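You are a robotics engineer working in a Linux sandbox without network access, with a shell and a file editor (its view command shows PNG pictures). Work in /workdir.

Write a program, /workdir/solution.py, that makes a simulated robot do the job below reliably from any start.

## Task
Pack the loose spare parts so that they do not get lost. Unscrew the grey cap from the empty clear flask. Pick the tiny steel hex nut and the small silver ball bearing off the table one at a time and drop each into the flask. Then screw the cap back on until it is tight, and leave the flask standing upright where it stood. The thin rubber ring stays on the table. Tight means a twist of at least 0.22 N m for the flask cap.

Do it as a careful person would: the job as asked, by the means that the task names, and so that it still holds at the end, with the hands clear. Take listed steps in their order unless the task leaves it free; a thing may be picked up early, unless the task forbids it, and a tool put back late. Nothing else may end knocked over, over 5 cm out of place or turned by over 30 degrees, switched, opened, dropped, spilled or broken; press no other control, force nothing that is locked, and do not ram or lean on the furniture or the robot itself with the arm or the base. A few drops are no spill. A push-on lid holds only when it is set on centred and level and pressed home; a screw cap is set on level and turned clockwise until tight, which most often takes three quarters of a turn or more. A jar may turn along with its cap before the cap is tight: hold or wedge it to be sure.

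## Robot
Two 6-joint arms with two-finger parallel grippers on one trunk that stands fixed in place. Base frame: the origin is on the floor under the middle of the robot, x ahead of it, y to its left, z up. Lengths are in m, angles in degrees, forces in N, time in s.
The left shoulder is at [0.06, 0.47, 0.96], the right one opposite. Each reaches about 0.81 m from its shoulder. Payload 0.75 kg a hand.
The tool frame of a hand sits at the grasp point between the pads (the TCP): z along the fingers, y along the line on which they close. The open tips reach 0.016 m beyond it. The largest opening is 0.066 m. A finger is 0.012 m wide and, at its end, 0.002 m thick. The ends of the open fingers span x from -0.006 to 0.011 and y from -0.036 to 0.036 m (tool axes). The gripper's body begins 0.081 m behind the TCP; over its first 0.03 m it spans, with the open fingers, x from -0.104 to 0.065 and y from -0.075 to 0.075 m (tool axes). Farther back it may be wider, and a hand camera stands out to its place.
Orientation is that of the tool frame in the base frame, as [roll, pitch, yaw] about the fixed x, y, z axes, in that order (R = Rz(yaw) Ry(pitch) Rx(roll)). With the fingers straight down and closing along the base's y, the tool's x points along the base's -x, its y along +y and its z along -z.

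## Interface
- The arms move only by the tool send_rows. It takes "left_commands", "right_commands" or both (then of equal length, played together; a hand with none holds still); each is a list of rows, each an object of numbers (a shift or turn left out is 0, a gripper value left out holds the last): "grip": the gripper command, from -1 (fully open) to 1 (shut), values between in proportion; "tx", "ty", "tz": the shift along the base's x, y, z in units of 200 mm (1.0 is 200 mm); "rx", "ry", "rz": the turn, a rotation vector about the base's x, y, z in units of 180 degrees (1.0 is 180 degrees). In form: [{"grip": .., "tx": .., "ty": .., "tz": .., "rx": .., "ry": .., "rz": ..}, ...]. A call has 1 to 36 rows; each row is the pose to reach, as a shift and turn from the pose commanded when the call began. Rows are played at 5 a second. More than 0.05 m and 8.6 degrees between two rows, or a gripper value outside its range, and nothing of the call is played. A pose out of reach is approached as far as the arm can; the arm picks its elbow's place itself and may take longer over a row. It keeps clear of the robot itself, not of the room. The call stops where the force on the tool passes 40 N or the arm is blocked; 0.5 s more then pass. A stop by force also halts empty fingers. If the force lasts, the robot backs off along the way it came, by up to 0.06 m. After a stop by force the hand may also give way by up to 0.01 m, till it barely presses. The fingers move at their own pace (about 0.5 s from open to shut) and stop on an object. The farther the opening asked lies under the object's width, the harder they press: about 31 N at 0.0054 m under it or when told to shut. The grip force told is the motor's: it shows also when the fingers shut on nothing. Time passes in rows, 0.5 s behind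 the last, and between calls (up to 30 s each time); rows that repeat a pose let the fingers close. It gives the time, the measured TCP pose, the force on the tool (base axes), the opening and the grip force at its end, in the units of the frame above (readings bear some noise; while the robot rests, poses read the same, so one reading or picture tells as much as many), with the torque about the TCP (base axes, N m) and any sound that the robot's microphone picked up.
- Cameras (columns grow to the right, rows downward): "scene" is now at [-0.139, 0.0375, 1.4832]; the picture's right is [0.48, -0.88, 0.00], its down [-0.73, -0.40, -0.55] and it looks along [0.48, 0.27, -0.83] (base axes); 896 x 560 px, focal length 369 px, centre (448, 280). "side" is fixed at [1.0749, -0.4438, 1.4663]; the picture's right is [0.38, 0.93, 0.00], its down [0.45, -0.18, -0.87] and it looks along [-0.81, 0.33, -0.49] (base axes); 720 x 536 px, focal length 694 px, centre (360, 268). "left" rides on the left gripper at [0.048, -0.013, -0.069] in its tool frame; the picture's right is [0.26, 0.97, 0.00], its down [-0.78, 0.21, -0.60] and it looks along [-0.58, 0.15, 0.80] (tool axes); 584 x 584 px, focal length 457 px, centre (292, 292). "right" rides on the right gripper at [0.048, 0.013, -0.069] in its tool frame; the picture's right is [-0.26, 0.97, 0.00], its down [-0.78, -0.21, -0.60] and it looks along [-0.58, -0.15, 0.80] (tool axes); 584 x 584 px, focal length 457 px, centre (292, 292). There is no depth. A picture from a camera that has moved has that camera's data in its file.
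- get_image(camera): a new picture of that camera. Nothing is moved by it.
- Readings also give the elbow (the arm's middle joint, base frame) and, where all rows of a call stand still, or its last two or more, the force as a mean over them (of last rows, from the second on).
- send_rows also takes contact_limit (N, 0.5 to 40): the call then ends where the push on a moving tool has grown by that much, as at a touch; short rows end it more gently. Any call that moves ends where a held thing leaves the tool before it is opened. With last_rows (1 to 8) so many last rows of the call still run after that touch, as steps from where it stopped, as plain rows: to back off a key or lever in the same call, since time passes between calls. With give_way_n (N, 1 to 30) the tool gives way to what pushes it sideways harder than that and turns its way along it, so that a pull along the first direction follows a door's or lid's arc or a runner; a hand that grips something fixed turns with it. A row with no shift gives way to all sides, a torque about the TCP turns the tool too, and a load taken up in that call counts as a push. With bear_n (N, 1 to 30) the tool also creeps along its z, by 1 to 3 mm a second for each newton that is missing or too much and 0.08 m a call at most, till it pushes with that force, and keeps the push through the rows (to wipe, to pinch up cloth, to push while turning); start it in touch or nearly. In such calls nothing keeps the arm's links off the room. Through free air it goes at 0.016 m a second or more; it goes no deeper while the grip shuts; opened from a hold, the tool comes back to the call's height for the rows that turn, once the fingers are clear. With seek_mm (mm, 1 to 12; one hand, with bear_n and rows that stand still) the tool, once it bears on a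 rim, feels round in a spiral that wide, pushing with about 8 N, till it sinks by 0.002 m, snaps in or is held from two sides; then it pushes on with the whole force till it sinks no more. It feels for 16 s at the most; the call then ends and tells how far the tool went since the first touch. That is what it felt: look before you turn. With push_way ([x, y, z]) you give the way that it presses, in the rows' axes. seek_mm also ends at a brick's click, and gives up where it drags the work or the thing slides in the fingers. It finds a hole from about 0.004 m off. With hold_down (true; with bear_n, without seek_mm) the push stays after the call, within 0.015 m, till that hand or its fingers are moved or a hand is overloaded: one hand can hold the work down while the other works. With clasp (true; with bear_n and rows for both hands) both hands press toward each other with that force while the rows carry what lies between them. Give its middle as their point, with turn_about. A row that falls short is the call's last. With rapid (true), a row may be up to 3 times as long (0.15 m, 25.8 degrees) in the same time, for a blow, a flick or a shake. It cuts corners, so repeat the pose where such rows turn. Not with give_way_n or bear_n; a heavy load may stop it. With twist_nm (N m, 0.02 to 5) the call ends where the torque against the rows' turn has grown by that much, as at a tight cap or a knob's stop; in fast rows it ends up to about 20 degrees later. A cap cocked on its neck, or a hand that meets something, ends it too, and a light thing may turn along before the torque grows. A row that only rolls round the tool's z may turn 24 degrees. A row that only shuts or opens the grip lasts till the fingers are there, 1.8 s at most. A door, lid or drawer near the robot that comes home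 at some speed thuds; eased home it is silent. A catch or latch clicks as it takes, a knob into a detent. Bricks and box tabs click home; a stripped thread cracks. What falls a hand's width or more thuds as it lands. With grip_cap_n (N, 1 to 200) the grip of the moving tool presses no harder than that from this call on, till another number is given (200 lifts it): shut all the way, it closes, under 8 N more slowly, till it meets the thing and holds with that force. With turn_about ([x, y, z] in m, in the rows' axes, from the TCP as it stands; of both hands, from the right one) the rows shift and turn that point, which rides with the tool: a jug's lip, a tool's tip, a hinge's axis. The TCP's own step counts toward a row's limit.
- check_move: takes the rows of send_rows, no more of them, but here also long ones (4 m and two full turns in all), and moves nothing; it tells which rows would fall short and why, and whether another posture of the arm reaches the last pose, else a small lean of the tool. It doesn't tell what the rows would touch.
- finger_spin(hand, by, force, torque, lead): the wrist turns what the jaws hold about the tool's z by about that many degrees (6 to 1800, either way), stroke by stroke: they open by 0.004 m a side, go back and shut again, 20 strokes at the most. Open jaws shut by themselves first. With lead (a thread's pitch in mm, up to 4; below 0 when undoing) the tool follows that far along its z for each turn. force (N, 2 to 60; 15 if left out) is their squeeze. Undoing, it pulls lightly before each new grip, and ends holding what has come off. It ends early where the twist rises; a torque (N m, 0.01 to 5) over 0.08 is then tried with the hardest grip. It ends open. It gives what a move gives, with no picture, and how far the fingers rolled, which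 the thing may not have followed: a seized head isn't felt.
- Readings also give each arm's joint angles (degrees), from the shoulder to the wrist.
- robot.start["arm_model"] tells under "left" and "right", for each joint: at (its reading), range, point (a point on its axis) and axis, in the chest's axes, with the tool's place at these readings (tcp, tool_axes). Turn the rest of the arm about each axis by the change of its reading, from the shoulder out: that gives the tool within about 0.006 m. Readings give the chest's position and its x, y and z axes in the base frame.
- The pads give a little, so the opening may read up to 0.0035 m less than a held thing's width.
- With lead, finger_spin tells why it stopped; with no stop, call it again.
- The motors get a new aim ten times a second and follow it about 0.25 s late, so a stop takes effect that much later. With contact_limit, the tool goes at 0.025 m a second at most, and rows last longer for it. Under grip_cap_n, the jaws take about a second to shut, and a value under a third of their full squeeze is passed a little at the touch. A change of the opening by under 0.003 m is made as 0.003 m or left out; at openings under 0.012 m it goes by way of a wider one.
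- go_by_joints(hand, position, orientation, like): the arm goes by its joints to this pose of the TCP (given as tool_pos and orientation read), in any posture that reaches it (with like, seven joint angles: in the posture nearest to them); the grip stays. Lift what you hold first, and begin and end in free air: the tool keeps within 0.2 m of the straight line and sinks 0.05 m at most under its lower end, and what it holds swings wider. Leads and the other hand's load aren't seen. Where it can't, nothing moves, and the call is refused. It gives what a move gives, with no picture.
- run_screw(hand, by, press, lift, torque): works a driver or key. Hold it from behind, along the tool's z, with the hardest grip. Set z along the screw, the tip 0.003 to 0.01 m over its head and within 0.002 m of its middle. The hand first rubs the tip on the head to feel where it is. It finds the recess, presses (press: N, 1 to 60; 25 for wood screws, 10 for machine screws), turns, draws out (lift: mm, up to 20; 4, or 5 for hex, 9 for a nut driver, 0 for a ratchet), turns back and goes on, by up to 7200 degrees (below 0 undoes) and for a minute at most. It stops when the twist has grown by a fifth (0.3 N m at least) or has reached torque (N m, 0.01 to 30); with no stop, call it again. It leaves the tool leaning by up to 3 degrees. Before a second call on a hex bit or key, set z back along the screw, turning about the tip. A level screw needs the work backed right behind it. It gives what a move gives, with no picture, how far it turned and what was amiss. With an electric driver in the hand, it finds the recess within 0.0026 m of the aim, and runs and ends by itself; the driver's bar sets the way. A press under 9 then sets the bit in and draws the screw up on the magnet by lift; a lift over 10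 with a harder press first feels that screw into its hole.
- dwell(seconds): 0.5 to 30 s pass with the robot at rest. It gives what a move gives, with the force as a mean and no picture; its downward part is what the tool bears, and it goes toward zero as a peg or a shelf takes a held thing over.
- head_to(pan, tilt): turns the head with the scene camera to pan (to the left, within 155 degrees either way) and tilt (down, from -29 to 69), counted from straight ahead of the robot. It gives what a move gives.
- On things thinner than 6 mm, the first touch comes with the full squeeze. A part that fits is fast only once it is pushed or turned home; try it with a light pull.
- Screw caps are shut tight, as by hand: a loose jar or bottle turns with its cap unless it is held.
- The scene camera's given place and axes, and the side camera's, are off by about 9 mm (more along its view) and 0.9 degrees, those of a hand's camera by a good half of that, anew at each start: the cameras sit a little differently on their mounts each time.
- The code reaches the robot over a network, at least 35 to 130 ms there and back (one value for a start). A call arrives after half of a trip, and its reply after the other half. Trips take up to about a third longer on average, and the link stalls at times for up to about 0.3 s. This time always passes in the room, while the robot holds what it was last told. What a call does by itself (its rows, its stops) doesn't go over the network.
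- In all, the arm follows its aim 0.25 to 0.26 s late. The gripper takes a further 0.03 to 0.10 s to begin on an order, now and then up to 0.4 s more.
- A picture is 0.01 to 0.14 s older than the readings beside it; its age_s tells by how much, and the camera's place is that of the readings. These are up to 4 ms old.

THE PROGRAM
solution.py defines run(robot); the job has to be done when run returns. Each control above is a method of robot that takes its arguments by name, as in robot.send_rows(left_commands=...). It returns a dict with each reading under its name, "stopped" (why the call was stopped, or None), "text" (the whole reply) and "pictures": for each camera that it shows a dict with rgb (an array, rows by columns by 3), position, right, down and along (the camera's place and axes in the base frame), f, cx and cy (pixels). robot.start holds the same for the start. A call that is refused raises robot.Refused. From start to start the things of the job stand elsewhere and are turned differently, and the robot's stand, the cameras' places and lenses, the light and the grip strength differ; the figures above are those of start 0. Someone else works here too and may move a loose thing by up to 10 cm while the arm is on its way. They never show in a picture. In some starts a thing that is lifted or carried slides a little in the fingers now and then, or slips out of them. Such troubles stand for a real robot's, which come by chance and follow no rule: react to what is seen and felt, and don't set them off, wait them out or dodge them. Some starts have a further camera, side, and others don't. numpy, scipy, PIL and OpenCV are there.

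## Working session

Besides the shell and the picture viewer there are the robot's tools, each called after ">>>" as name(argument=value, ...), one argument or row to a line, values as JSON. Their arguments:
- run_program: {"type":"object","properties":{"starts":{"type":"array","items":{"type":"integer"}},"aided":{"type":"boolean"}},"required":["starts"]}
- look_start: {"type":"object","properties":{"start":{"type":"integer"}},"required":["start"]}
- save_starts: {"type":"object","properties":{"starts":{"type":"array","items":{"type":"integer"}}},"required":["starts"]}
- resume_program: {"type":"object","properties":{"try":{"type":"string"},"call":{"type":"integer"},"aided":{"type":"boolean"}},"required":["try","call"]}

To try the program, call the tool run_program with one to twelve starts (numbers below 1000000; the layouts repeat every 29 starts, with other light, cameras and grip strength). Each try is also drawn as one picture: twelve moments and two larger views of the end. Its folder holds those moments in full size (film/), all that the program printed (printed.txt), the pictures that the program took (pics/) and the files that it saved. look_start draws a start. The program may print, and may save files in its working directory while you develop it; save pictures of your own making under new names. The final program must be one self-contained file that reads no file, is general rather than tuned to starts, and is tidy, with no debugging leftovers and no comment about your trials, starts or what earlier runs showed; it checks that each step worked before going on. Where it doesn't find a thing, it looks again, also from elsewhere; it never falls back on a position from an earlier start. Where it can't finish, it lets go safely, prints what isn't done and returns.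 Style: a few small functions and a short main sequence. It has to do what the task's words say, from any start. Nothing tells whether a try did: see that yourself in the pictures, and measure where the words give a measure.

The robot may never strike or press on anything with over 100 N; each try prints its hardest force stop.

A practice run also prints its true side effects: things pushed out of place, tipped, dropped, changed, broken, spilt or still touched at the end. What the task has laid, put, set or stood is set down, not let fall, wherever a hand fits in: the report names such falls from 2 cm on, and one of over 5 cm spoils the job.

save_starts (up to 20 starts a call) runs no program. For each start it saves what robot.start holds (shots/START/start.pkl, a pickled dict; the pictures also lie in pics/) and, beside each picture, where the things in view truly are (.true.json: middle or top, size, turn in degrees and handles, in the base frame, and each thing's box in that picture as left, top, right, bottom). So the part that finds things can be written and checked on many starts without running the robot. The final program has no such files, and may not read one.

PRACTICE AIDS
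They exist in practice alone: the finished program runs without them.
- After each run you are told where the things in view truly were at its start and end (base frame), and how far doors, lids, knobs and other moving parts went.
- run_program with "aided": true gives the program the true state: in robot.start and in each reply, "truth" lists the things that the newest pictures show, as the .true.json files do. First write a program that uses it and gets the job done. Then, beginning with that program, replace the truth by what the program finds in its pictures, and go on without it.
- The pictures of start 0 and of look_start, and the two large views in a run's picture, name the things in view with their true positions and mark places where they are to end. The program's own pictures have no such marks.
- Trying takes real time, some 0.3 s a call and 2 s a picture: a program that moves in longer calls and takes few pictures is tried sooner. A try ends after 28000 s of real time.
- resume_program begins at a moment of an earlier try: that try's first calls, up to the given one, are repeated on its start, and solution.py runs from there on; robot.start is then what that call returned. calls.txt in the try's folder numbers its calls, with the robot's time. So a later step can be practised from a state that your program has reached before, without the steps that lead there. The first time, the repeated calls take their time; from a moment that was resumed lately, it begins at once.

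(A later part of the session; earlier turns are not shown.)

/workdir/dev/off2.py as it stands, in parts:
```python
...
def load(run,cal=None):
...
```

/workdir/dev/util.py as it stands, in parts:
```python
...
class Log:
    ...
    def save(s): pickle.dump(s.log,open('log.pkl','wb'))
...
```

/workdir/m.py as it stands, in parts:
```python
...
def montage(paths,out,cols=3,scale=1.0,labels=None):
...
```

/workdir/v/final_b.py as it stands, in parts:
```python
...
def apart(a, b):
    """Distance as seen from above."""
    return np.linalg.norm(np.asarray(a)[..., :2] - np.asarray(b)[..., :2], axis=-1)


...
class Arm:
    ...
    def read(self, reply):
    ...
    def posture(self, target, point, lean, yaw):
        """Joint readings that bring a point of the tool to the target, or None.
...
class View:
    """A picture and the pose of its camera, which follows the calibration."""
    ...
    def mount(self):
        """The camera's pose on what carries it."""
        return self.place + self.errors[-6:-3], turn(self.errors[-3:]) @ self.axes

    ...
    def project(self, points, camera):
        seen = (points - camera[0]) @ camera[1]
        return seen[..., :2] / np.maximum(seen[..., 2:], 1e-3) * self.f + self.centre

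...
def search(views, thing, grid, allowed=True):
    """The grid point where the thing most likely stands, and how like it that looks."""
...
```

```bash
cd /workdir && cat dev/p5_job.py
```

```text
# ---------------------------------------------------------------- handling

def pose_for(arm, target, point, lean, yaw):
    q = arm.posture(target, point, lean, yaw)
    if q is None:
        raise Trouble(f"the {arm.side} arm does not reach {np.round(target, 2)}")
    return q


def shift(arm, way, **options):
    arm.line(arm.pose()[0] + way, **options)


def holds(arm):
    return arm.load is not None and -0.008 < arm.width - arm.load.width < 0.003


def check_hold(arm):
    if not holds(arm):
        raise Trouble(f"the {arm.load.name} is not in the {arm.side} hand")


def close_on(bench, arm, thing, lean):
    for opening in thing.width + 0.003, thing.width - 0.003, 0:
        arm.grip(opening)
    p, rot = arm.pose()
    arm.load, arm.lean = thing, lean
    arm.point = rot.T @ (bench.spot(thing) + UP * GRASPS[thing].height - p) * [1, 0, 1]
    check_hold(arm)


def take(bench, thing, arm, lean, yaw):
    """Steers the hand to the thing by its camera and closes it. Leaning fingers reach a little further."""
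    grasp = GRASPS[thing]
    point = grasp.point + 0.004 * np.sin(lean) * np.array([np.cos(lean), 0, -np.sin(lean)])

    def goal(back):
        return pose_for(arm, bench.spot(thing) + UP * grasp.height, point + UP * back, lean, yaw)

    far, near = grasp.backs
    bench.travel(arm, goal(far), grasp.opening)
    view = bench.sight(arm, thing)
    if thing is NUT:
        square = yaw + askew(view, bench.spot(NUT), arm.pose()[1][:, 1])
        with contextlib.suppress(Trouble):
            yaw = bench.plan(NUT, bench.spot(NUT), [arm], [lean], [square])[2]
    arm.line(*arm.pose(goal(near)), rest=2)
    if thing is not NUT or lean < 0.8:   # seen from that low, the nut's distance does not show
        bench.sight(arm, thing)
    arm.settle(*arm.pose(goal(near)), within=0.0015)
    arm.line(*arm.pose(goal(0)), step=0.006)
    if thing is CAP:
        arm.settle(*arm.pose(goal(0)))
    close_on(bench, arm, thing, lean)


def back_off(arm, distance):
    shift(arm, -arm.pose()[1][:, 2] * distance, step=0.01, rest=2)


def let_go(arm):
    """Opens the hand and backs it away along its fingers."""
    arm.grip(GRASPS[arm.load].opening if arm.load else max(arm.width, 0.02))
    arm.load = None
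    p, rot = arm.pose()
    if p[2] < TABLE + 0.22:
        with contextlib.suppress(Trouble):
            back_off(arm, 0.04 if rot[2, 2] < -0.3 else 0.06)


def withdraw(bench, arm):
    let_go(arm)
    bench.travel(arm, PARK, FULL_OPEN)


def set_down(arm, p, rot, **limits):
    """Lowers the hand a little past the pose in which its load stands on the table. Tells how far over that it ends."""
    for _ in range(2):
        if arm.pose()[0][2] > p[2] + 0.002:
            arm.line(p - UP * 0.003, rot, step=0.004, **limits)
    check_hold(arm)
    return arm.pose()[0][2] - p[2]


def put_down(bench, arm):
    """Sets what the hand holds on its spot on the table."""
    spot = bench.spot(arm.load)
    _, lean, yaw = bench.plan(arm.load, spot, [arm], [arm.lean])
    bench.travel(arm, pose_for(arm, spot + UP * 0.03, arm.point, lean, yaw))
    set_down(arm, *arm.pose(pose_for(arm, spot, arm.point, lean, yaw)), contact_limit=20)


def carry(bench, holder, place):
    """Carries the flask low over the table and stands it on the place."""
    spot, grasp = np.r_[place[:2], bench.spot(FLASK)[2]], GRASPS[FLASK]
    if apart(spot, bench.spot(FLASK)) > 0.008:
        p, rot = holder.pose(pose_for(holder, spot + UP * grasp.height, holder.point, SIDEWAYS, 0))
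        shift(holder, UP * 0.016, step=0.005)
        holder.line(p + UP * 0.016, rot)
        slid = set_down(holder, p, rot)
        p, rot = holder.pose()
        bench.note(FLASK, np.r_[(p + rot @ holder.point)[:2], spot[2]])
        if slid > 0.006:
            shift(holder, UP * 1.5 * slid)   # takes the pressure off before the fingers open
            holder.grip(FULL_OPEN)
            take(bench, FLASK, holder, SIDEWAYS, 0)


def hold_flask(bench, reach=0.47):
    """One arm takes the flask to where the other can work on it. Gives both arms."""
    holder, place = bench.station(reach)
    take(bench, FLASK, holder, SIDEWAYS, 0)
    if bench.home is None:
        bench.home = bench.spot(FLASK)
    carry(bench, holder, place)
    return holder, bench.rig.other(holder)


def roll(arm, angle, **options):
    """Turns the hand about its fingers, as far as its range allows: an angle over 0 shuts a cap."""
    end = np.clip(arm.q[5] + angle * arm.sense, -STROKE, STROKE)
    return arm.follow([np.r_[arm.q[:5], end]], **options)


def regrip(arm, way):
    """Takes the cap anew, ready for a full stroke that way."""
    arm.grip(FULL_OPEN)
    roll(arm, -way * 2 * STROKE)
    arm.grip(0)
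    check_hold(arm)


def unscrew(holder, worker):
    """Turns the cap until it comes up without the flask."""
    roll(worker, -0.7, pace=0.5)
    if worker.twist > FIRM:
        raise Trouble("the flask turns along with its cap")
    for _ in range(4):
        roll(worker, -2 * STROKE, pace=0.8)
        low, held = worker.pose()[0], holder.pose()[0]
        shift(worker, UP * 0.018, step=0.004)
        if worker.pose()[0][2] > low[2] + 0.011 and holder.pose()[0][2] < held[2] + 0.002:
            return
        worker.line(low)
        regrip(worker, -1)
    raise Trouble("the cap does not come off")


def sight_held_cap(bench, arm):
    """Measures where the cap's foot is in the fingers, and the lean that levels it: it may have slid or swung."""
    view, (p, rot) = bench.rig.look(arm), arm.pose()
    view.fingers = []
    spot, score = max((pinpoint(view, CAP, p + rot @ arm.point - UP * slide) for slide in (0, 0.01)), key=lambda fit: fit[1])
    if score < 0.3:
        raise Trouble("the cap is askew in the fingers")
    grid, feet = Grid(spot, 0.035, 0.0003), spot + np.linspace(-0.006, 0.006, 41)[:, None] * rot[:, 0]
    foot = feet[grid.sample(likeness(view, CAP._replace(level=0), grid)[0], feet).argmax()]
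    axis = rot.T @ (foot - spot - UP * CAP.height)
    arm.point, arm.lean = rot.T @ (foot - p), np.arctan2(axis[0], axis[2])


def seat_cap(bench, worker):
    """Lowers the cap over the flask's neck; where it meets the rim instead, lifts it and tries a little aside."""
    def goal(gap, aside=0):
        return pose_for(worker, bench.spot(FLASK) + UP * (RIM + gap) + aside, worker.point, worker.lean, WOUND)

    def sinks(gap, aside):
        p, rot = worker.pose(goal(gap, aside))
        worker.line(p, rot, step=0.003)
        return worker.pose()[0][2] < p[2] + 0.005

    bench.travel(worker, goal(0.03))
    for aside in ASIDES:
        for gap in 0.015, 0.005:
            check_hold(worker)
            sight_held_cap(bench, worker)
            bench.sight(worker, FLASK)
            worker.line(*worker.pose(goal(gap, aside)), rest=2)
        worker.settle(*worker.pose(goal(0.004, aside)), within=0.0007)
        if sinks(-0.009, aside) and sinks(SEAT - RIM + 0.003, aside):
            return
        worker.line(*worker.pose(goal(0.02)), step=0.005, rest=2)
    raise Trouble("the cap does not go on the neck")


def tighten(worker):
    """Turns the cap briskly until it resists, then in nudges until it resists firmly."""
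    shift(worker, -UP * 0.003)
    resists, firm = False, 0
    for _ in range(50):
        if worker.q[5] * worker.sense > STROKE - 0.05:
            regrip(worker, 1)
        if resists:
            roll(worker, 0.05)
            resists, firm = -worker.twist > 0.2, firm + 1 if -worker.twist > FIRM else 0
            if firm == 3 or -worker.twist > 1.5 * FIRM:
                return
        else:
            resists = roll(worker, 0.9, pace=0.5, twist_nm=0.2) or -worker.twist > 0.17
    raise Trouble("the cap does not get tight")


# ---------------------------------------------------------------- the job

def open_flask(bench):
    if CAP not in bench.spots:
        raise Trouble("the cap is seen neither on the flask nor on the table")
    if bench.capped:
        holder, worker = hold_flask(bench)
        take(bench, CAP, worker, 0, -WOUND)
        unscrew(holder, worker)
        bench.capped = False
        bench.note(CAP, bench.cap_place(worker))
        back_off(worker, 0.035)
        put_down(bench, worker)
        withdraw(bench, worker)
        withdraw(bench, holder)


def bring_over_mouth(bench, arm):
    """Lifts the part in the hand and holds it just over the flask's mouth."""
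    back_off(arm, 0.035)
    check_hold(arm)
    mouth = bench.spot(FLASK) + UP * RIM
    _, lean, yaw = bench.plan(arm.load, mouth + UP * 0.02, [arm], LEANS[:-1], backs=[0.06], ignored=[FLASK])
    over = RIM + 0.007 + arm.load.width / 2 * np.sin(abs(lean - arm.lean))

    def goal(height, back=0):
        return pose_for(arm, bench.spot(FLASK) + UP * height, arm.point + UP * back, lean, yaw)

    bench.travel(arm, goal(FLASK.level, 0.11))
    bench.sight(arm, FLASK)
    arm.line(*arm.pose(goal(FLASK.level, 0.08)), rest=2)
    bench.sight(arm, FLASK)
    arm.line(*arm.pose(goal(over + 0.006)))
    arm.settle(*arm.pose(goal(over)))


def pack(bench, part):
    """Drops the part into the flask, and sees that it then lies on the flask's floor."""
    if bench.capped:
        raise Trouble("the flask is shut")
    if apart(bench.spot(part), bench.spot(FLASK)) < 0.11:
        withdraw(bench, hold_flask(bench, reach=0.64)[0])   # makes room for the hand
    before, (arm, lean, yaw) = bench.rig.look(), bench.plan(part, bench.spot(part), bench.rig.arms)
    take(bench, part, arm, lean, yaw)
    try:
        bring_over_mouth(bench, arm)
    except Trouble:
        if holds(arm):
            raise
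        print(f"the {part.name} slipped out of the fingers")   # it may have fallen into the flask all the same
    withdraw(bench, arm)
    if darkening(before, bench.rig.look(), bench.spot(FLASK), part) < 0.085:
        raise Trouble(f"the {part.name} is not seen in the flask")
    bench.packed.add(part)
    del bench.spots[part]


def close_flask(bench):
    holder, worker = hold_flask(bench)
    if not bench.capped:
        take(bench, CAP, *bench.plan(CAP, bench.spot(CAP), [worker], [0]))
        back_off(worker, 0.03)
        seat_cap(bench, worker)
        bench.capped = True
        bench.note(FLASK, bench.spot(FLASK))
        let_go(worker)
    take(bench, CAP, worker, 0, WOUND)
    tighten(worker)
    withdraw(bench, worker)


def bring_home(bench):
    """Stands the flask where it first stood, and sees that it stays there with the hand open."""
    holder = next((arm for arm in bench.rig.arms if arm.load is FLASK), None)
    if holder is None:
        holder = bench.station(np.inf)[0]
        take(bench, FLASK, holder, SIDEWAYS, 0)
    carry(bench, holder, bench.home)
    let_go(holder)
    bench.sight(holder, FLASK)
    bench.travel(holder, PARK)
    if apart(bench.spot(FLASK), bench.home) > 0.02:
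        raise Trouble("the flask is not at its place")


def recover(bench):
    """Sets down what the hands hold and parks the arms, the one that may hold the flask last."""
    for arm in sorted(bench.rig.arms, key=lambda arm: arm.load is FLASK):
        if holds(arm) and arm.load is not FLASK and not (arm.load is CAP and bench.capped):
            put_down(bench, arm)
        withdraw(bench, arm)


def attempt(bench, step, *things):
    """Does a step; when it goes wrong, clears the hands, looks at everything anew and tries again."""
    for _ in range(6):
        try:
            if bench.unsure:
                recover(bench)
                bench.survey()
            step(bench, *things)
            return True
        except Trouble as trouble:
            print(f"{trouble}; looking again")
            bench.unsure = True
    return False


def run(robot):
    bench = Bench(Rig(robot))
    steps = {"unscrew the cap": [open_flask], "pack the nut": [pack, NUT], "pack the bearing": [pack, BEARING],
             "screw the cap on tight": [close_flask], "stand the flask at its place": [bring_home]}
    undone = [name for name, step in steps.items() if not attempt(bench, *step)]
    if bench.unsure:
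        with contextlib.suppress(Trouble):
            recover(bench)
    print("Not done: " + ", ".join(undone) if undone else "The job is done.")
```

View /workdir/held.png

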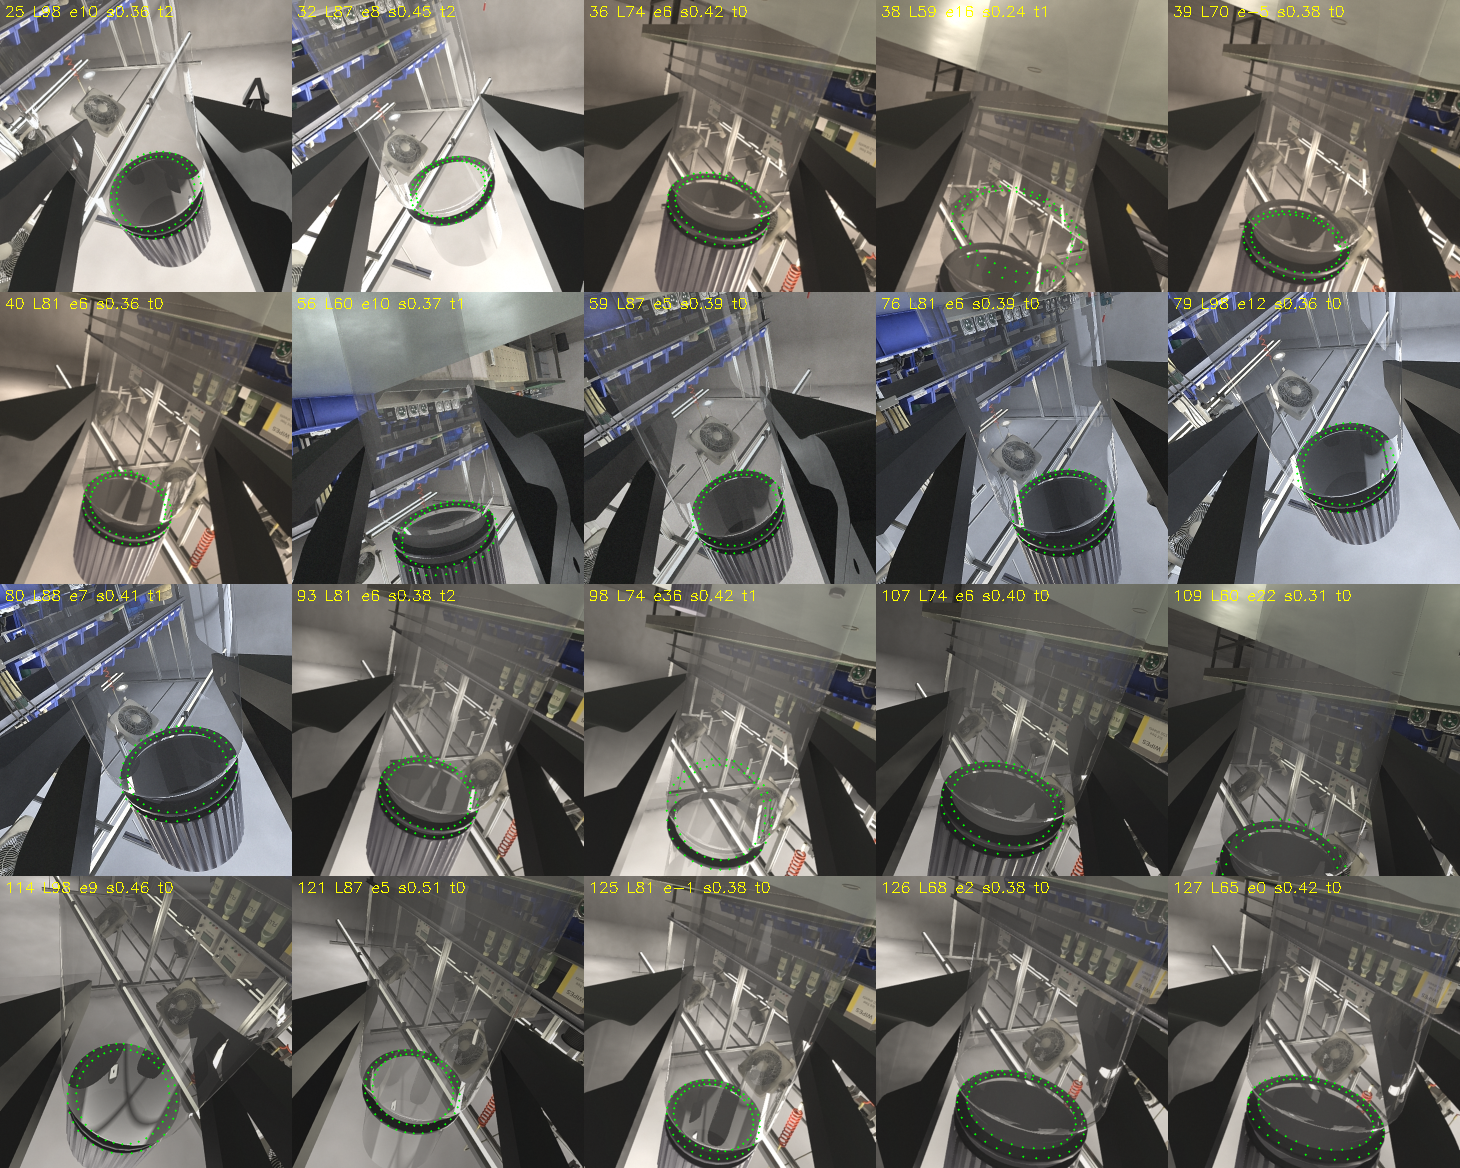

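```bash
cd /workdir && cat dev/x6.py; cat dev/trailer.py; cat dev/off2.py; cat m.py; ls runs | tail -30
```

```text
def _MAIN(robot):
    b = Bench(Rig(robot)); b.survey(); rng = np.random.default_rng(int(abs(b.spot(FLASK)[0]) * 1e4))
    for phase in 0, 1:
        h, w = hold_flask(b); f = b.spot(FLASK)
        for lean in 74, 67, 60, 70, 81, 87, 93, 98, 88:
            h.grip(FULL_OPEN); height = rng.uniform(0.087 if lean < 85 else 0.1, 0.113); deep = rng.uniform(-0.012, 0.006)
            q = h.posture(f + UP * height, np.array([0.0025, 0, deep]), np.radians(lean), 0)
            if q is None: _p('NOIK', lean, apart(f, h.shoulder)); continue
            m, r = h.spheres(q); low = (m[:, 2] - r).min() - TABLE
            if low < 0.004: _p('LOW', lean, height, low); continue
            h.line(*h.pose(q), step=0.005); h.grip(0.051); h.grip(0.045); h.grip(0)
            b.rig.look(); b.rig.look(h); t = _T['water flask']; f = np.r_[t['centre'][:2], f[2]]
            _p('PIC', lean, 'h %.3f deep %.3f low %.3f' % (height, deep, low), 'tilt', t['tilt'], np.degrees(h.q).round(), _arm(h))
        h.grip(FULL_OPEN); back_off(h, 0.06); h.load = None; withdraw(b, h); b.note(FLASK, f)
        if phase == 0: open_flask(b)


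# ======== development logging (not part of the final program)
import pickle as _pickle, traceback as _tb, time as _time
np.set_printoptions(precision=4, suppress=True, linewidth=200)
_LOG = []; _STATES = {}; _RUN = run; _T = {}; _B = []
_N = {'flask': 'water flask', 'cap': 'flask cap', 'bearing': 'small ball bearing', 'nut': 'steel nut', 'ring': 'o-ring'}
class _Log:
    def __init__(s, robot): s.r = robot; s.start = robot.start; s.Refused = robot.Refused; _LOG.append(('start', {}, robot.start))
    def __getattr__(s, n):
        f = getattr(s.r, n)
        def g(**k):
            o = f(**k); _LOG.append((n, k, o))
            _T.update({t['name']: t for t in o.get('truth', [])})
            if _B: b = _B[0]; _STATES[len(_LOG) - 1] = dict(spots={t.name: p for t, p in b.spots.items()}, packed=[t.name for t in b.packed], capped=b.capped, home=b.home,
                arms=[(a.load and a.load.name, getattr(a, 'lean', 0), getattr(a, 'point', None)) for a in b.rig.arms])
            if o.get('stopped'): _p('  STOP', o['stopped'])
            if 'out of reach' in o.get('text', ''): _p('  SHORT', o['text'][o['text'].index('out of reach'):][:160].split('\n')[0])
            if 'heard' in o.get('text', ''): _p('  ', o['text'][o['text'].index('heard'):][:60].split('\n')[0])
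            return o
        return g
_F = open('log.txt', 'w')
def _p(*a): print(len(_LOG) - 1, *a, flush=True, file=_F)
def _true(thing):
    t = _T.get(_N[thing.name]); return None if t is None else np.r_[t['centre'][:2], t['foot_top_z'][0]]
def _off(thing, p):
    t = _true(thing); return '' if t is None else 'off %s tilt %s' % (((p - t) * 1e3).round(1), _T[_N[thing.name]]['tilt'])
def _arm(a): return '%s %s w %.4f F %s tw %.2f q7 %.0f' % (a.side[0], a.pose()[0], a.width, a.force, a.twist, np.degrees(a.q[5]))
def _wrap(owner, name, after=None, before=None):
    get = (lambda: owner[name]) if isinstance(owner, dict) else (lambda: getattr(owner, name))
    try: f = get()
    except (KeyError, AttributeError): return
    def g(*a, **k):
        if before: before(*a, **k)
        r = f(*a, **k)
        if after: after(r, *a, **k)
        return r
    g.__name__ = name
    owner.__setitem__(name, g) if isinstance(owner, dict) else setattr(owner, name, g)
_G = globals()
_wrap(Bench, '__init__', lambda r, b, *a: _B.append(b))
_wrap(_G, 'calibrate', lambda r, rig, v: np.save('errors.npy', rig.errors))
_wrap(_G, 'search', lambda r, v, t, *a: len(v) > 1 and _p('search', t.name, r[0], '%.2f' % r[1], _off(t, r[0])))
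_wrap(_G, 'pinpoint', lambda r, v, t, *a, **k: _p('  pin', v.arm.side[0], t.name, r[0], '%.2f' % r[1], _off(t, r[0])))
_wrap(_G, 'askew', lambda r, *a: _p('  askew %.0f' % np.degrees(r)))
_wrap(_G, 'darkening', lambda r, *a: _p('  change %.3f' % r))
_wrap(_G, 'sight_held_cap', lambda r, b, a: _p('  held', (a.point * 1e3).round(1), 'lean %.1f' % np.degrees(a.lean)))
_wrap(_G, 'set_down', lambda r, *a, **k: _p('  set_down %.1f' % (r * 1e3)))
_wrap(_G, 'tighten', lambda r, a: _p('  tight', _arm(a)))
_wrap(Bench, 'plan', lambda r, b, t, *a, **k: _p('plan', t.name, r[0].side, np.degrees(r[1:]).round()))
_wrap(Bench, 'station', lambda r, b, *a: _p('station', r[0].side, r[1]))
_wrap(Arm, 'grip', lambda r, a, o: _p('  grip %.3f' % o, _arm(a)))
_wrap(Arm, 'line', lambda r, a, p, *x, **k: _p('  line', ((a.pose()[0] - p) * 1e3).round(1), _arm(a)))
_wrap(Arm, 'settle', lambda r, a, p, *x, **k: _p('  settle', ((a.pose()[0] - p) * 1e3).round(1)))
_wrap(_G, 'roll', lambda r, a, *x, **k: _p('  roll', r, _arm(a)))
for _n in 'open_flask pack close_flask bring_home recover put_down carry withdraw'.split():
    _wrap(_G, _n, before=lambda *a, _n=_n, **k: _p('==' + _n, *[getattr(x, 'name', getattr(x, 'side', '')) for x in a[1:]]))
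_wrap(Trouble, '__init__', lambda r, t, *a: _p('!! TROUBLE', *a))
def run(robot):
    try: (_G.get('_MAIN') or _RUN)(_Log(robot))
    except Exception: _tb.print_exc(file=__import__('sys').stdout)
    finally:
        _p('end; sim time', [o['time'] for n, k, o in _LOG if 'time' in o][-1], 'cpu %.0f' % _time.process_time())
        for n, k, o in _LOG:
            for c in o.get('pictures', {}).values(): c['rgb'] = cv2.imencode('.png', np.ascontiguousarray(c['rgb']))[1] if _G.get('_KEEP', 1) else None
        _pickle.dump(_LOG, open('log.pkl', 'wb'))
        if _B: _pickle.dump((_STATES, _B[0].margin, _B[0].stored), open('states.pkl', 'wb'))
def _resume(robot, folder, call):
    if 'arm_model' not in robot.start: robot.start['arm_model'] = _pickle.load(open(folder + '/log.pkl', 'rb'))[0][2]['arm_model']
    b = Bench(Rig(robot)); b.rig.errors[:] = np.load(folder + '/errors.npy'); np.save('errors.npy', b.rig.errors)
    S, b.margin, b.stored = _pickle.load(open(folder + '/states.pkl', 'rb')); S = S[call + 1]; TH = {t.name: t for t in (FLASK, CAP, BEARING, NUT, RING)}
    b.spots = {TH[k]: v for k, v in S['spots'].items()}; b.packed = {TH[k] for k in S['packed']}; b.capped, b.home = S['capped'], S['home']; b.unsure = False
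    for a, (l, lean, point) in zip(b.rig.arms, S['arms']): a.load, a.lean, a.point = TH.get(l), lean, point
    return b
import sys,pickle,types,glob,time; sys.path.insert(0,'/workdir'); from m import montage
exec(''.join(open(f).read() for f in sorted(glob.glob('/workdir/dev/p[0-9]_*.py'))))
np.set_printoptions(precision=4,suppress=True,linewidth=200)
NAMES={'flask':'water flask','cap':'flask cap','bearing':'small ball bearing','nut':'steel nut','ring':'o-ring'}
def load(run,cal=None):
    L=pickle.load(open(run+'/log.pkl','rb')); rig=Rig(types.SimpleNamespace(start=L[0][2])); A={a.side:a for a in rig.arms}
    try: rig.errors[:]=np.load((cal or run)+'/errors.npy')
    except FileNotFoundError: pass
    V=[]
    for i,(n,k,o) in enumerate(L):
        if 'left_tool_pos' in o:
            for a in rig.arms: a.read(o)
        for c,p in o.get('pictures',{}).items():
            if p['rgb'].ndim<3: p['rgb']=cv2.imdecode(p['rgb'],1)
            v=View(p,A[c].errors if c in SIDES else rig.errors[24:],A.get(c)); v.cam=c; v.call=i; v.truth={t['name']:t for t in o.get('truth',[])}; V.append(v)
    return rig,V,L
import sys,cv2,numpy as np
def montage(paths,out,cols=3,scale=1.0,labels=None):
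    ims=[cv2.imread(p) if isinstance(p,str) else p for p in paths]
    ims=[cv2.resize(i,None,fx=scale,fy=scale,interpolation=cv2.INTER_AREA if scale<1 else cv2.INTER_CUBIC) for i in ims]
    h=max(i.shape[0] for i in ims);w=max(i.shape[1] for i in ims)
    rows=(len(ims)+cols-1)//cols
    M=np.zeros((rows*h,cols*w,3),np.uint8)
    for k,i in enumerate(ims):
        r,c=divmod(k,cols); M[r*h:r*h+i.shape[0],c*w:c*w+i.shape[1]]=i
        l=labels[k] if labels else (paths[k].split('/')[-1][:-4] if isinstance(paths[k],str) else str(k))
        cv2.putText(M,l,(c*w+4,r*h+16),0,.5,(0,255,255),1)
    cv2.imwrite(out,M)
if __name__=='__main__':
    montage(sys.argv[4:],sys.argv[1],int(sys.argv[2]),float(sys.argv[3]))
039_start5814
039_start5815
039_start5816
039_start5817
039_start5818
039_start5819
039_start5820
039_start5821
039_start5822
039_start5823
040_start5824
040_start5825
040_start5826
040_start5827
040_start5828
041_start5827
042_start5827
043_start5827
044_start5827
045_start5827
046_start5827
047_start5827
048_start5814
048_start5827
049_start2918
049_start303
049_start5805
049_start5814
049_start5827
049_start707
```

```bash
cd /workdir && cat > dev/t36.py <<'E'
exec(open('dev/off2.py').read())
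D=pickle.load(open('held.pkl','rb'))
ims=[];lab=[]
for k in 39,76,107,98,121,126:
    im=D[k]['rgb'][...,::-1]; ims.append(im[250:584,100:520]); lab.append(str(k))
montage(ims,'held.png',3,1.15,lab)
E
python3 dev/t36.py; grep -h -A12 '"water flask"' shots/0/pics/000_scene.true.json 2>/dev/null | head -40; ls shots | head -3
```

```text
{"time_s": 0.0, "things": [{"name": "water flask", "centre": [0.466, 0.112, 0.887], "size": [0.048, 0.048, 0.174], "yaw": -174.0, "tilt": 0, "foot_top_z": [0.8, 0.974], "box": [532, 186, 567, 239]}, {"name": "small ball bearing", "centre": [0.399, 0.247, 0.804], "size": [0.028, 0.028, 0.008], "yaw": -53.0, "tilt": 0, "foot_top_z": [0.8, 0.808], "box": [472, 223, 484, 234]}, {"name": "steel nut", "centre": [0.592, 0.061, 0.802], "size": [0.012, 0.01, 0.005], "yaw": 111.0, "tilt": 0, "foot_top_z": [0.8, 0.805]}, {"name": "flask cap", "centre": [0.466, 0.112, 0.959], "size": [0.044, 0.044, 0.036], "yaw": -174.0, "tilt": 0, "foot_top_z": [0.941, 0.977], "box": [546, 165, 573, 194]}]}
0
1
10
```

View /workdir/held.png

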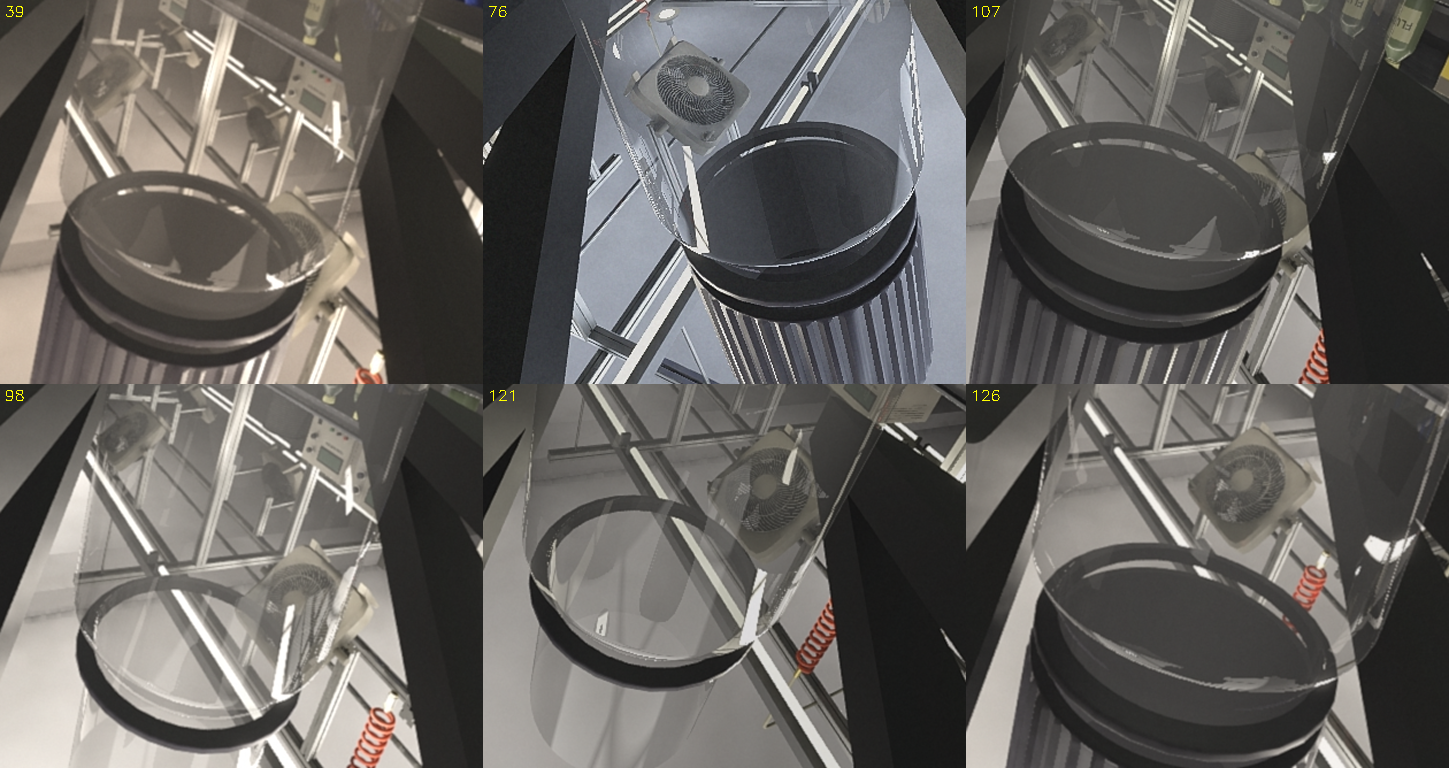

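```bash
cd /workdir && nproc && cat > dev/t37.py <<'E'
exec(open('dev/off2.py').read())
from multiprocessing import Pool
cv2.setNumThreads(1)
D=pickle.load(open('held.pkl','rb'))
def mk(d):
    v=View.__new__(View); v.rgb=d['rgb']; v.grey=cv2.cvtColor(v.rgb,cv2.COLOR_RGB2GRAY); v.f=d['f']; v.centre=d['centre']; v.mount=lambda:d['mount']; return v
def collar(view,R=(0.0189,0.022),T=.003,dl=.0005,soft=.25,blur=1.5,ys=(0,),off=10,W=(1,1),n=40,step=.001,out0=False):
    light=np.log(cv2.GaussianBlur(np.float32(view.grey),(0,0),blur)+off)
    middles=np.float32(np.stack(np.meshgrid(np.arange(-.06,-.01,step),ys,np.arange(-.032,.016,step)),-1).reshape(-1,1,3))
    a=np.linspace(0,2*np.pi,n,endpoint=False)[:,None]; cam=[np.float32(c) for c in view.mount()]; fits=[]
    for lean in np.radians(np.arange(50,111,2.5)):
        up,ahead=np.array([-np.sin(lean),0,-np.cos(lean)]),np.array([-np.cos(lean),0,np.sin(lean)])
        out=np.cos(a)*ahead+np.sin(a)*[0,1,0]; score=0
        for r,way,w in zip(R,(-1,1),W):
            lights=[]
            for gap in dl,-dl:
                px=np.float32(view.project(middles+np.float32(out*(r+way*gap)+up*T*(way<0)*(np.cos(a)>0)),cam))
                lights.append(cv2.remap(light,px,None,cv2.INTER_LINEAR,borderMode=cv2.BORDER_REPLICATE))
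            score=score+w*np.tanh((lights[0]-lights[1])/soft).mean(axis=1)/sum(W)
        fits.append((score.max(),lean,middles[score.argmax(),0]))
    return max(fits,key=lambda f:f[0]),fits
def one(a):
    k,kw=a; d=D[k]; (s,lean,m),fits=collar(mk(d),**kw); return np.degrees(d['lean']),np.degrees(lean-d['lean']),s,*m
def test(**kw):
    with Pool(8) as p: E=np.array(p.map(one,[(k,kw) for k in range(len(D))]))
    e=E[:,1]; print(kw,'err',np.percentile(e,[0,2,10,50,90,98,100]).round(1),'>5:',(abs(e)>5).sum(),'>8:',[(int(k),int(E[k,0]),int(e[k]),round(E[k,2],2)) for k in np.flatnonzero(abs(e)>8)],'score',np.percentile(E[:,2],[0,10,50]).round(2),flush=True); return E
if __name__=='__main__':
    test(); test(T=0); test(ys=(-.001,0,.001)); test(soft=.12); test(W=(1,2)); test(dl=.0008)
E
time python3 dev/t37.py
```

```text
2
{} err [-10.1  -5.4  -1.4   2.1   5.    9.1  26.5] >5: 15 >8: [(0, 80, 26, np.float64(0.33)), (3, 80, -10, np.float64(0.34)), (38, 59, -9, np.float64(0.26)), (109, 60, 24, np.float64(0.3)), (114, 98, 9, np.float64(0.49)), (123, 98, 9, np.float64(0.53))] score [0.26 0.37 0.48]
{'T': 0} err [-9.  -5.4 -3.8 -1.1  1.8  6.8 22.4] >5: 8 >8: [(38, 59, 8, np.float64(0.25)), (109, 60, 22, np.float64(0.36)), (120, 81, -9, np.float64(0.57))] score [0.25 0.4  0.51]
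{'ys': (-0.001, 0, 0.001)} err [-26.   -2.8  -1.    2.    4.4   6.6  24.9] >5: 7 >8: [(0, 80, -25, np.float64(0.39)), (3, 80, -10, np.float64(0.34)), (109, 60, 24, np.float64(0.3)), (114, 98, 9, np.float64(0.49))] score [0.29 0.38 0.52]
{'soft': 0.12} err [-13.4  -8.4  -1.2   2.1   4.7   8.4  26.5] >5: 18 >8: [(0, 80, 26, np.float64(0.38)), (3, 80, -10, np.float64(0.43)), (38, 59, -9, np.float64(0.37)), (80, 88, -13, np.float64(0.48)), (114, 98, 9, np.float64(0.57)), (123, 98, 9, np.float64(0.68))] score [0.36 0.44 0.59]
{'W': (1, 2)} err [-9.4 -3.3 -1.7  0.9  4.   6.6 24. ] >5: 7 >8: [(0, 80, 24, np.float64(0.39)), (38, 59, -9, np.float64(0.25)), (123, 98, 9, np.float64(0.54))] score [0.25 0.44 0.52]
{'dl': 0.0008} err [-10.1  -6.6  -1.6   2.2   6.7  10.8  27.4] >5: 23 >8: [(0, 80, 24, np.float64(0.38)), (3, 80, -10, np.float64(0.4)), (6, 81, 8, np.float64(0.62)), (32, 87, 10, np.float64(0.55)), (38, 59, -9, np.float64(0.34)), (76, 81, 11, np.float64(0.4)), (109, 60, 27, np.float64(0.37)), (114, 98, 9, np.float64(0.56)), (121, 87, 10, np.float64(0.58)), (123, 98, 9, np.float64(0.69))] score [0.33 0.42 0.57]
real	4m55.458s
user	7m31.586s
sys	2m10.135s
```

```bash
cd /workdir && cat > dev/t38.py <<'E'
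exec(open('dev/t37.py').read().split("if __name__")[0].replace('Pool(8)','Pool(2)').replace('round(E[k,2],2)','float(round(E[k,2],2))'))
if __name__=='__main__':
    Y=(-.001,0,.001)
    E=test(T=0,W=(1,2),ys=Y); np.save('/tmp/E0.npy',E)
    E=test(T=.001,W=(1,2),ys=Y,dl=.0004,blur=1.2); np.save('/tmp/E1.npy',E)
    print('y',np.unique(E[:,4].round(4),return_counts=True)); print('x',np.percentile(E[:,3],[0,10,50,90,100]),'z',np.percentile(E[:,5],[0,10,50,90,100]))
E
time OMP_NUM_THREADS=1 OPENBLAS_NUM_THREADS=1 python3 dev/t38.py
```

```text
{'T': 0, 'W': (1, 2), 'ys': (-0.001, 0, 0.001)} err [-3.4 -3.2 -1.8 -0.   2.1  7.2 22.2] >5: 5 >8: [(9, 81, 11, 0.5), (119, 70, 22, 0.37)] score [0.3  0.48 0.6 ]
{'T': 0.001, 'W': (1, 2), 'ys': (-0.001, 0, 0.001), 'dl': 0.0004, 'blur': 1.2} err [-3.3 -2.8 -1.7 -0.   2.   5.8  7.4] >5: 4 >8: [] score [0.3  0.49 0.62]
y (array([-0.001,  0.   ,  0.001]), array([37, 73, 18]))
x [-0.047  -0.0403 -0.0305 -0.0217 -0.016 ] z [-0.03  -0.021 -0.007  0.005  0.014]
real	3m22.559s
user	5m8.570s
sys	1m26.618s
```

```bash
cd /workdir && python3 - <<'E'
import glob,re
n=0
for f in sorted(glob.glob('runs/0[23]*_start*/log.txt')):
    L=open(f).read().split('\n')
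    for i,l in enumerate(L):
        m=re.search(r'set_down ([\d.-]+)',l)
        if m and float(m.group(1))>6 and any('==carry' in x for x in L[max(0,i-6):i]):
            n+=1
            if n>3 and n<11:
                print(f); print('\n'.join(x[:150] for x in L[i-4:i+4]))
print(n)
E
sed -n 180,200p runs/040_start5827/calls.txt | cut -c1-220
```

```text
runs/022_start27/log.txt
135   line [-0.1  0.2  0.6] l [ 0.3476 -0.0532  0.9043] w 0.0457 F [  7.5 -13.6 -10.6] tw -0.06 q7 2
136   line [1.3 0.8 0.7] l [ 0.3518 -0.1052  0.9044] w 0.0457 F [-8.1 16.4  5.5] tw -0.04 q7 1
137   line [ 1.4 -3.  18.6] l [ 0.3519 -0.109   0.9033] w 0.0457 F [-6.2 14.2 14.2] tw 0.01 q7 2
138   line [ 1.1 -3.4 18.8] l [ 0.3517 -0.1094  0.9035] w 0.0457 F [-3.   5.5 17.1] tw -0.11 q7 1
138   set_down 15.8
139   line [-2.   2.5 -7.8] l [ 0.3496 -0.1069  0.9036] w 0.0457 F [  9.2 -15.8  -0.9] tw -0.04 q7 1
140   grip 0.066 l [ 0.3477 -0.1058  0.8991] w 0.0658 F [ 2.3 -6.3 -1.8] tw -0.02 q7 1
142   pin l flask [ 0.3529 -0.1128  0.7991] 0.54 off [ 4.9  4.2 -0.9] tilt 0
runs/022_start28/log.txt
178   line [-0.3  1.3 -1.3] l [ 0.3569 -0.1121  0.9056] w 0.0442 F [  7.8 -12.  -10.7] tw 0.01 q7 4
179   line [-1.9  1.1 -2.3] l [ 0.4222 -0.0091  0.9056] w 0.0442 F [  9.2 -12.5 -10.6] tw -0.09 q7 4
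180   line [ 1.5 -0.5 16.1] l [ 0.4256 -0.0107  0.905 ] w 0.0442 F [-6.8  9.7 13.4] tw 0.02 q7 3
181   line [ 3.2 -2.6 16.1] l [ 0.4273 -0.0128  0.905 ] w 0.0442 F [-7.  10.9 17. ] tw -0.10 q7 3
181   set_down 13.1
182   line [-1.5  1.9 -6.6] l [ 0.4258 -0.0109  0.905 ] w 0.0442 F [  8.7 -10.3  -4.2] tw -0.12 q7 4
183   grip 0.066 l [ 0.4247 -0.0095  0.902 ] w 0.0660 F [ 2.8 -4.  -1.9] tw -0.06 q7 3
185   pin l flask [ 0.4241 -0.0085  0.8029] 0.46 off [-2.9  0.5  2.9] tilt 0
runs/022_start32/log.txt
177   line [-0.2  1.3 -6.1] l [ 0.3446 -0.1018  0.8978] w 0.0440 F [  6.1 -12.2 -13.2] tw -0.01 q7 1
178   line [-1.7  0.5  1.6] l [0.3021 0.0118 0.9089] w 0.0444 F [  6.   -9.6 -12.1] tw 0.02 q7 2
179   line [ 1.1 -2.8 14.2] l [0.3049 0.0085 0.9024] w 0.0444 F [-4.4  6.4 14.3] tw -0.07 q7 2
180   line [ 0.8 -3.  13.9] l [0.3046 0.0083 0.9021] w 0.0444 F [-0.2 -2.5 20.6] tw -0.16 q7 1
180   set_down 10.9
181   line [-0.1  3.2 -5.5] l [0.3045 0.0115 0.9021] w 0.0444 F [ 4.4 -8.8 -2.7] tw -0.13 q7 1
182   grip 0.066 l [0.3034 0.0136 0.8989] w 0.0660 F [ 1.9 -2.8 -0.3] tw 0.01 q7 1
184   pin l flask [0.3077 0.0051 0.7997] 0.50 off [ 1.7 -1.9 -0.3] tilt 0
runs/022_start38/log.txt
219   line [0.3 1.5 6.9] r [0.2893 0.1742 0.913 ] w 0.0442 F [  5.7  17.1 -11.1] tw -0.01 q7 -2
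220   line [-0.1 -0.2  3.9] r [0.2842 0.2126 0.9131] w 0.0442 F [ -7.5 -23.    3.6] tw 0.04 q7 0
221   line [ 1.3  3.5 22.9] r [0.2855 0.2163 0.9132] w 0.0442 F [ -4.1 -17.7  11.3] tw -0.16 q7 -1
222   line [ 1.4  3.7 22.7] r [0.2856 0.2165 0.913 ] w 0.0442 F [-0.7 -8.9 14.8] tw -0.28 q7 -1
222   set_down 19.7
223   line [ -1.   -2.4 -10. ] r [0.2846 0.2141 0.9129] w 0.0439 F [ 7.9 20.3 -3.8] tw -0.17 q7 -1
224   grip 0.066 r [0.2844 0.214  0.9129] w 0.0660 F [1.8 3.  0.9] tw -0.08 q7 -1
226   pin r flask [0.2843 0.2129 0.8025] 0.54 off [-2.7  1.9  2.5] tilt 0
runs/022_start51/log.txt
187   line [-0.3 -1.1 -3.1] r [0.379  0.1332 0.8998] w 0.0430 F [ 6.2 11.3 -3.5] tw -0.05 q7 1
188   line [ 1.6 -1.4 -5.2] r [0.5192 0.0206 0.8998] w 0.0428 F [-10.2 -11.5   4.1] tw -0.07 q7 1
189   line [ 3.7  1.8 13.7] r [0.5212 0.0238 0.8997] w 0.0428 F [-4.4 -5.8 12. ] tw -0.22 q7 1
190   line [ 3.7  2.1 13.6] r [0.5212 0.0241 0.8996] w 0.0428 F [ 6.7  4.  13. ] tw -0.29 q7 1
190   set_down 10.6
191   line [-1.4 -1.4 -5.3] r [0.5198 0.0227 0.8996] w 0.0428 F [12.  13.5  0.1] tw -0.08 q7 1
192   grip 0.066 r [0.519  0.022  0.8978] w 0.0658 F [ 7.3  7.9 -4.6] tw 0.03 q7 2
194   pin r flask [0.5149 0.0173 0.8021] 0.57 off [-4.1  0.3  2.1] tilt 0
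runs/025_start53/log.txt
49   line [0.5 0.7 0.6] r [0.4094 0.0578 0.9048] w 0.0440 F [  7.7  11.4 -11.3] tw -0.03 q7 1
50   line [-0.8 -0.1  0.6] r [0.2851 0.0619 0.9049] w 0.0440 F [  5.6  11.9 -10.1] tw -0.00 q7 0
51   line [ 1.3  3.4 19.8] r [0.2871 0.0655 0.905 ] w 0.0440 F [ -5.2 -10.1  14.3] tw 0.06 q7 1
52   line [ 1.4  3.7 19.7] r [0.2872 0.0657 0.9049] w 0.0440 F [ -5.2 -10.7  23.6] tw 0.01 q7 1
52   set_down 16.7
53   line [ -2.1  -5.3 -25.3] r [0.2851 0.0604 0.9046] w 0.0440 F [ 5.2 11.2 -8.7] tw 0.01 q7 1
54   grip 0.066 r [0.2846 0.059  0.9014] w 0.0659 F [ 3.9  9.9 -6. ] tw 0.05 q7 1
56   pin r flask [0.2833 0.0565 0.8005] 0.47 off [-4.7 -0.5  0.5] tilt 0
runs/025_start59/log.txt
223   line [-0.3  1.2 -1.5] l [ 0.3533 -0.1046  0.9019] w 0.0443 F [  7.9 -13.   -4.2] tw 0.07 q7 -2
224   line [-0.4  1.8 -4. ] l [ 0.3578 -0.0801  0.9035] w 0.0443 F [  9.4 -15.6  -4.7] tw 0.05 q7 -3
225   line [ 1.  -0.5 13.4] l [ 0.3592 -0.0824  0.9019] w 0.0443 F [-6.4 13.7 11.5] tw 0.05 q7 -3
226   line [ 2.2 -2.  13.4] l [ 0.3603 -0.0839  0.9019] w 0.0443 F [-6.7 14.1 16.2] tw 0.15 q7 -3
226   set_down 10.4
227   line [ -1.8   2.5 -15.2] l [ 0.3585 -0.0814  0.9023] w 0.0443 F [  7.5 -14.4 -10.1] tw 0.04 q7 -3
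228   grip 0.066 l [ 0.3565 -0.0811  0.901 ] w 0.0659 F [  4.9 -11.   -8.9] tw -0.06 q7 -2
230   pin l flask [ 0.3576 -0.0803  0.7997] 0.42 off [-1.4 -1.3 -0.3] tilt 0
19
180 347.9 s send_rows
181 351.6 s send_rows
182 354.0 s send_rows
183 355.0 s send_rows
184 356.0 s send_rows
185 357.9 s send_rows
186 359.9 s send_rows
187 364.1 s send_rows
188 365.8 s send_rows
189 368.1 s send_rows
190 370.3 s send_rows
191 372.6 s send_rows
192 374.2 s send_rows
193 376.0 s send_rows
194 380.3 s send_rows
195 380.4 s get_image
196 382.6 s send_rows
197 382.8 s get_image
198 383.9 s send_rows
199 386.8 s send_rows
200 388.6 s send_rows
```

```bash
cd /workdir && python3 - <<'E'
import glob,re,numpy as np
v=[]
for f in sorted(glob.glob('runs/0[23]*_start*/log.txt')):
    L=open(f).read().split('\n')
    for i,l in enumerate(L):
        m=re.search(r'set_down ([\d.-]+)',l)
        if m and any('==carry' in x for x in L[max(0,i-6):i]): v.append(float(m.group(1)))
v=np.array(v); print(len(v)); print(np.histogram(v,[-9,-3,-2,-1,0,1,2,3,4,5,6,8,10,15,30]))
E
cat dev/sub.py; cat dev/x5.py | head -40
```

```text
257
(array([26, 17, 22, 67, 91, 10,  4,  0,  1,  0,  0,  3,  7,  9]), array([-9, -3, -2, -1,  0,  1,  2,  3,  4,  5,  6,  8, 10, 15, 30]))
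def sub(f,*pairs):
    f='/workdir/dev/'+f; s=open(f).read()
    for a,b in zip(pairs[::2],pairs[1::2]):
        assert s.count(a)==1,(f,a,s.count(a)); s=s.replace(a,b)
    open(f,'w').write(s)
def between(f,a,b,new):
    f='/workdir/dev/'+f; s=open(f).read(); i=s.index(a); j=s.index(b,i) if b else len(s)
    open(f,'w').write(s[:i]+new+s[j:])

def _MAIN(robot):
    b = Bench(Rig(robot)); b.survey()
    def pic(h, tag):
        b.rig.look(); b.rig.look(h); t = _T['water flask']
        _p('PIC', tag, t['centre'], 'tilt', t['tilt'], _arm(h)); return t
    for phase in 0, 1:
        h, w = hold_flask(b); pic(h, 'start')
        for slide, sign in (0.008, 1), (0.014, -1):
            h.grip(FULL_OPEN); shift(h, UP * slide); h.grip(0); shift(h, -UP * 0.003); pic(h, 'slid')
            p0, rot = h.pose(); way = unit(rot[:, 2] * [1, 1, 0]) * sign
            for d in 0.02, 0.04, 0.01, -0.02, -0.04, -0.01, 0.004:
                h.line(p0 + way * d - UP * 0.003, rot, step=0.005); t = pic(h, 'd %.3f' % (d * sign))
            if t['tilt'] > 9: return
        h.grip(FULL_OPEN); back_off(h, 0.06); h.load = None; b.sight(h, FLASK); withdraw(b, h)
        if phase == 0: open_flask(b)
```

```bash
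cd /workdir && cat > dev/t39.py <<'E'
exec(open('dev/off2.py').read())
rig,V,L=load('runs/041_start5827'); rig.errors[:]=0; a=rig.arms[0]
for lean in 55,60,65,70,75,81,90,95,100:
    ok=[d for d in np.arange(.35,.9,.01) if all(a.posture(np.array([a.shoulder[0]+d*.7,a.shoulder[1]-d*.714,.8+.087+dz]),np.array([-.02,0,0.]),np.radians(lean),0) is not None for dz in (-.003,.016))]
    print(lean,round(min(ok),2),round(max(ok),2))
import re
ds=[]
for f in sorted(glob.glob('runs/0[23]*_start*/log.txt')):
    Ls=open(f).read().split('\n')
    for i,l in enumerate(Ls):
        if 'set_down' in l and any('==carry' in x for x in Ls[max(0,i-6):i]):
            m=re.search(r'\] ([lr]) \[(.*?)\]',Ls[i-1]); p=np.array(m.group(2).split(),float); ds.append(apart(p,rig.arms[m.group(1)=='r'].shoulder))
print(np.percentile(ds,[0,5,25,50,75,90,95,100]))
E
python3 dev/t39.py
```

```text
55 0.35 0.77
60 0.35 0.77
65 0.35 0.78
70 0.35 0.78
75 0.35 0.77
81 0.35 0.77
90 0.38 0.75
95 0.41 0.74
100 0.44 0.72
[0.4813 0.5275 0.6082 0.642  0.6802 0.6947 0.7181 0.7746]
```

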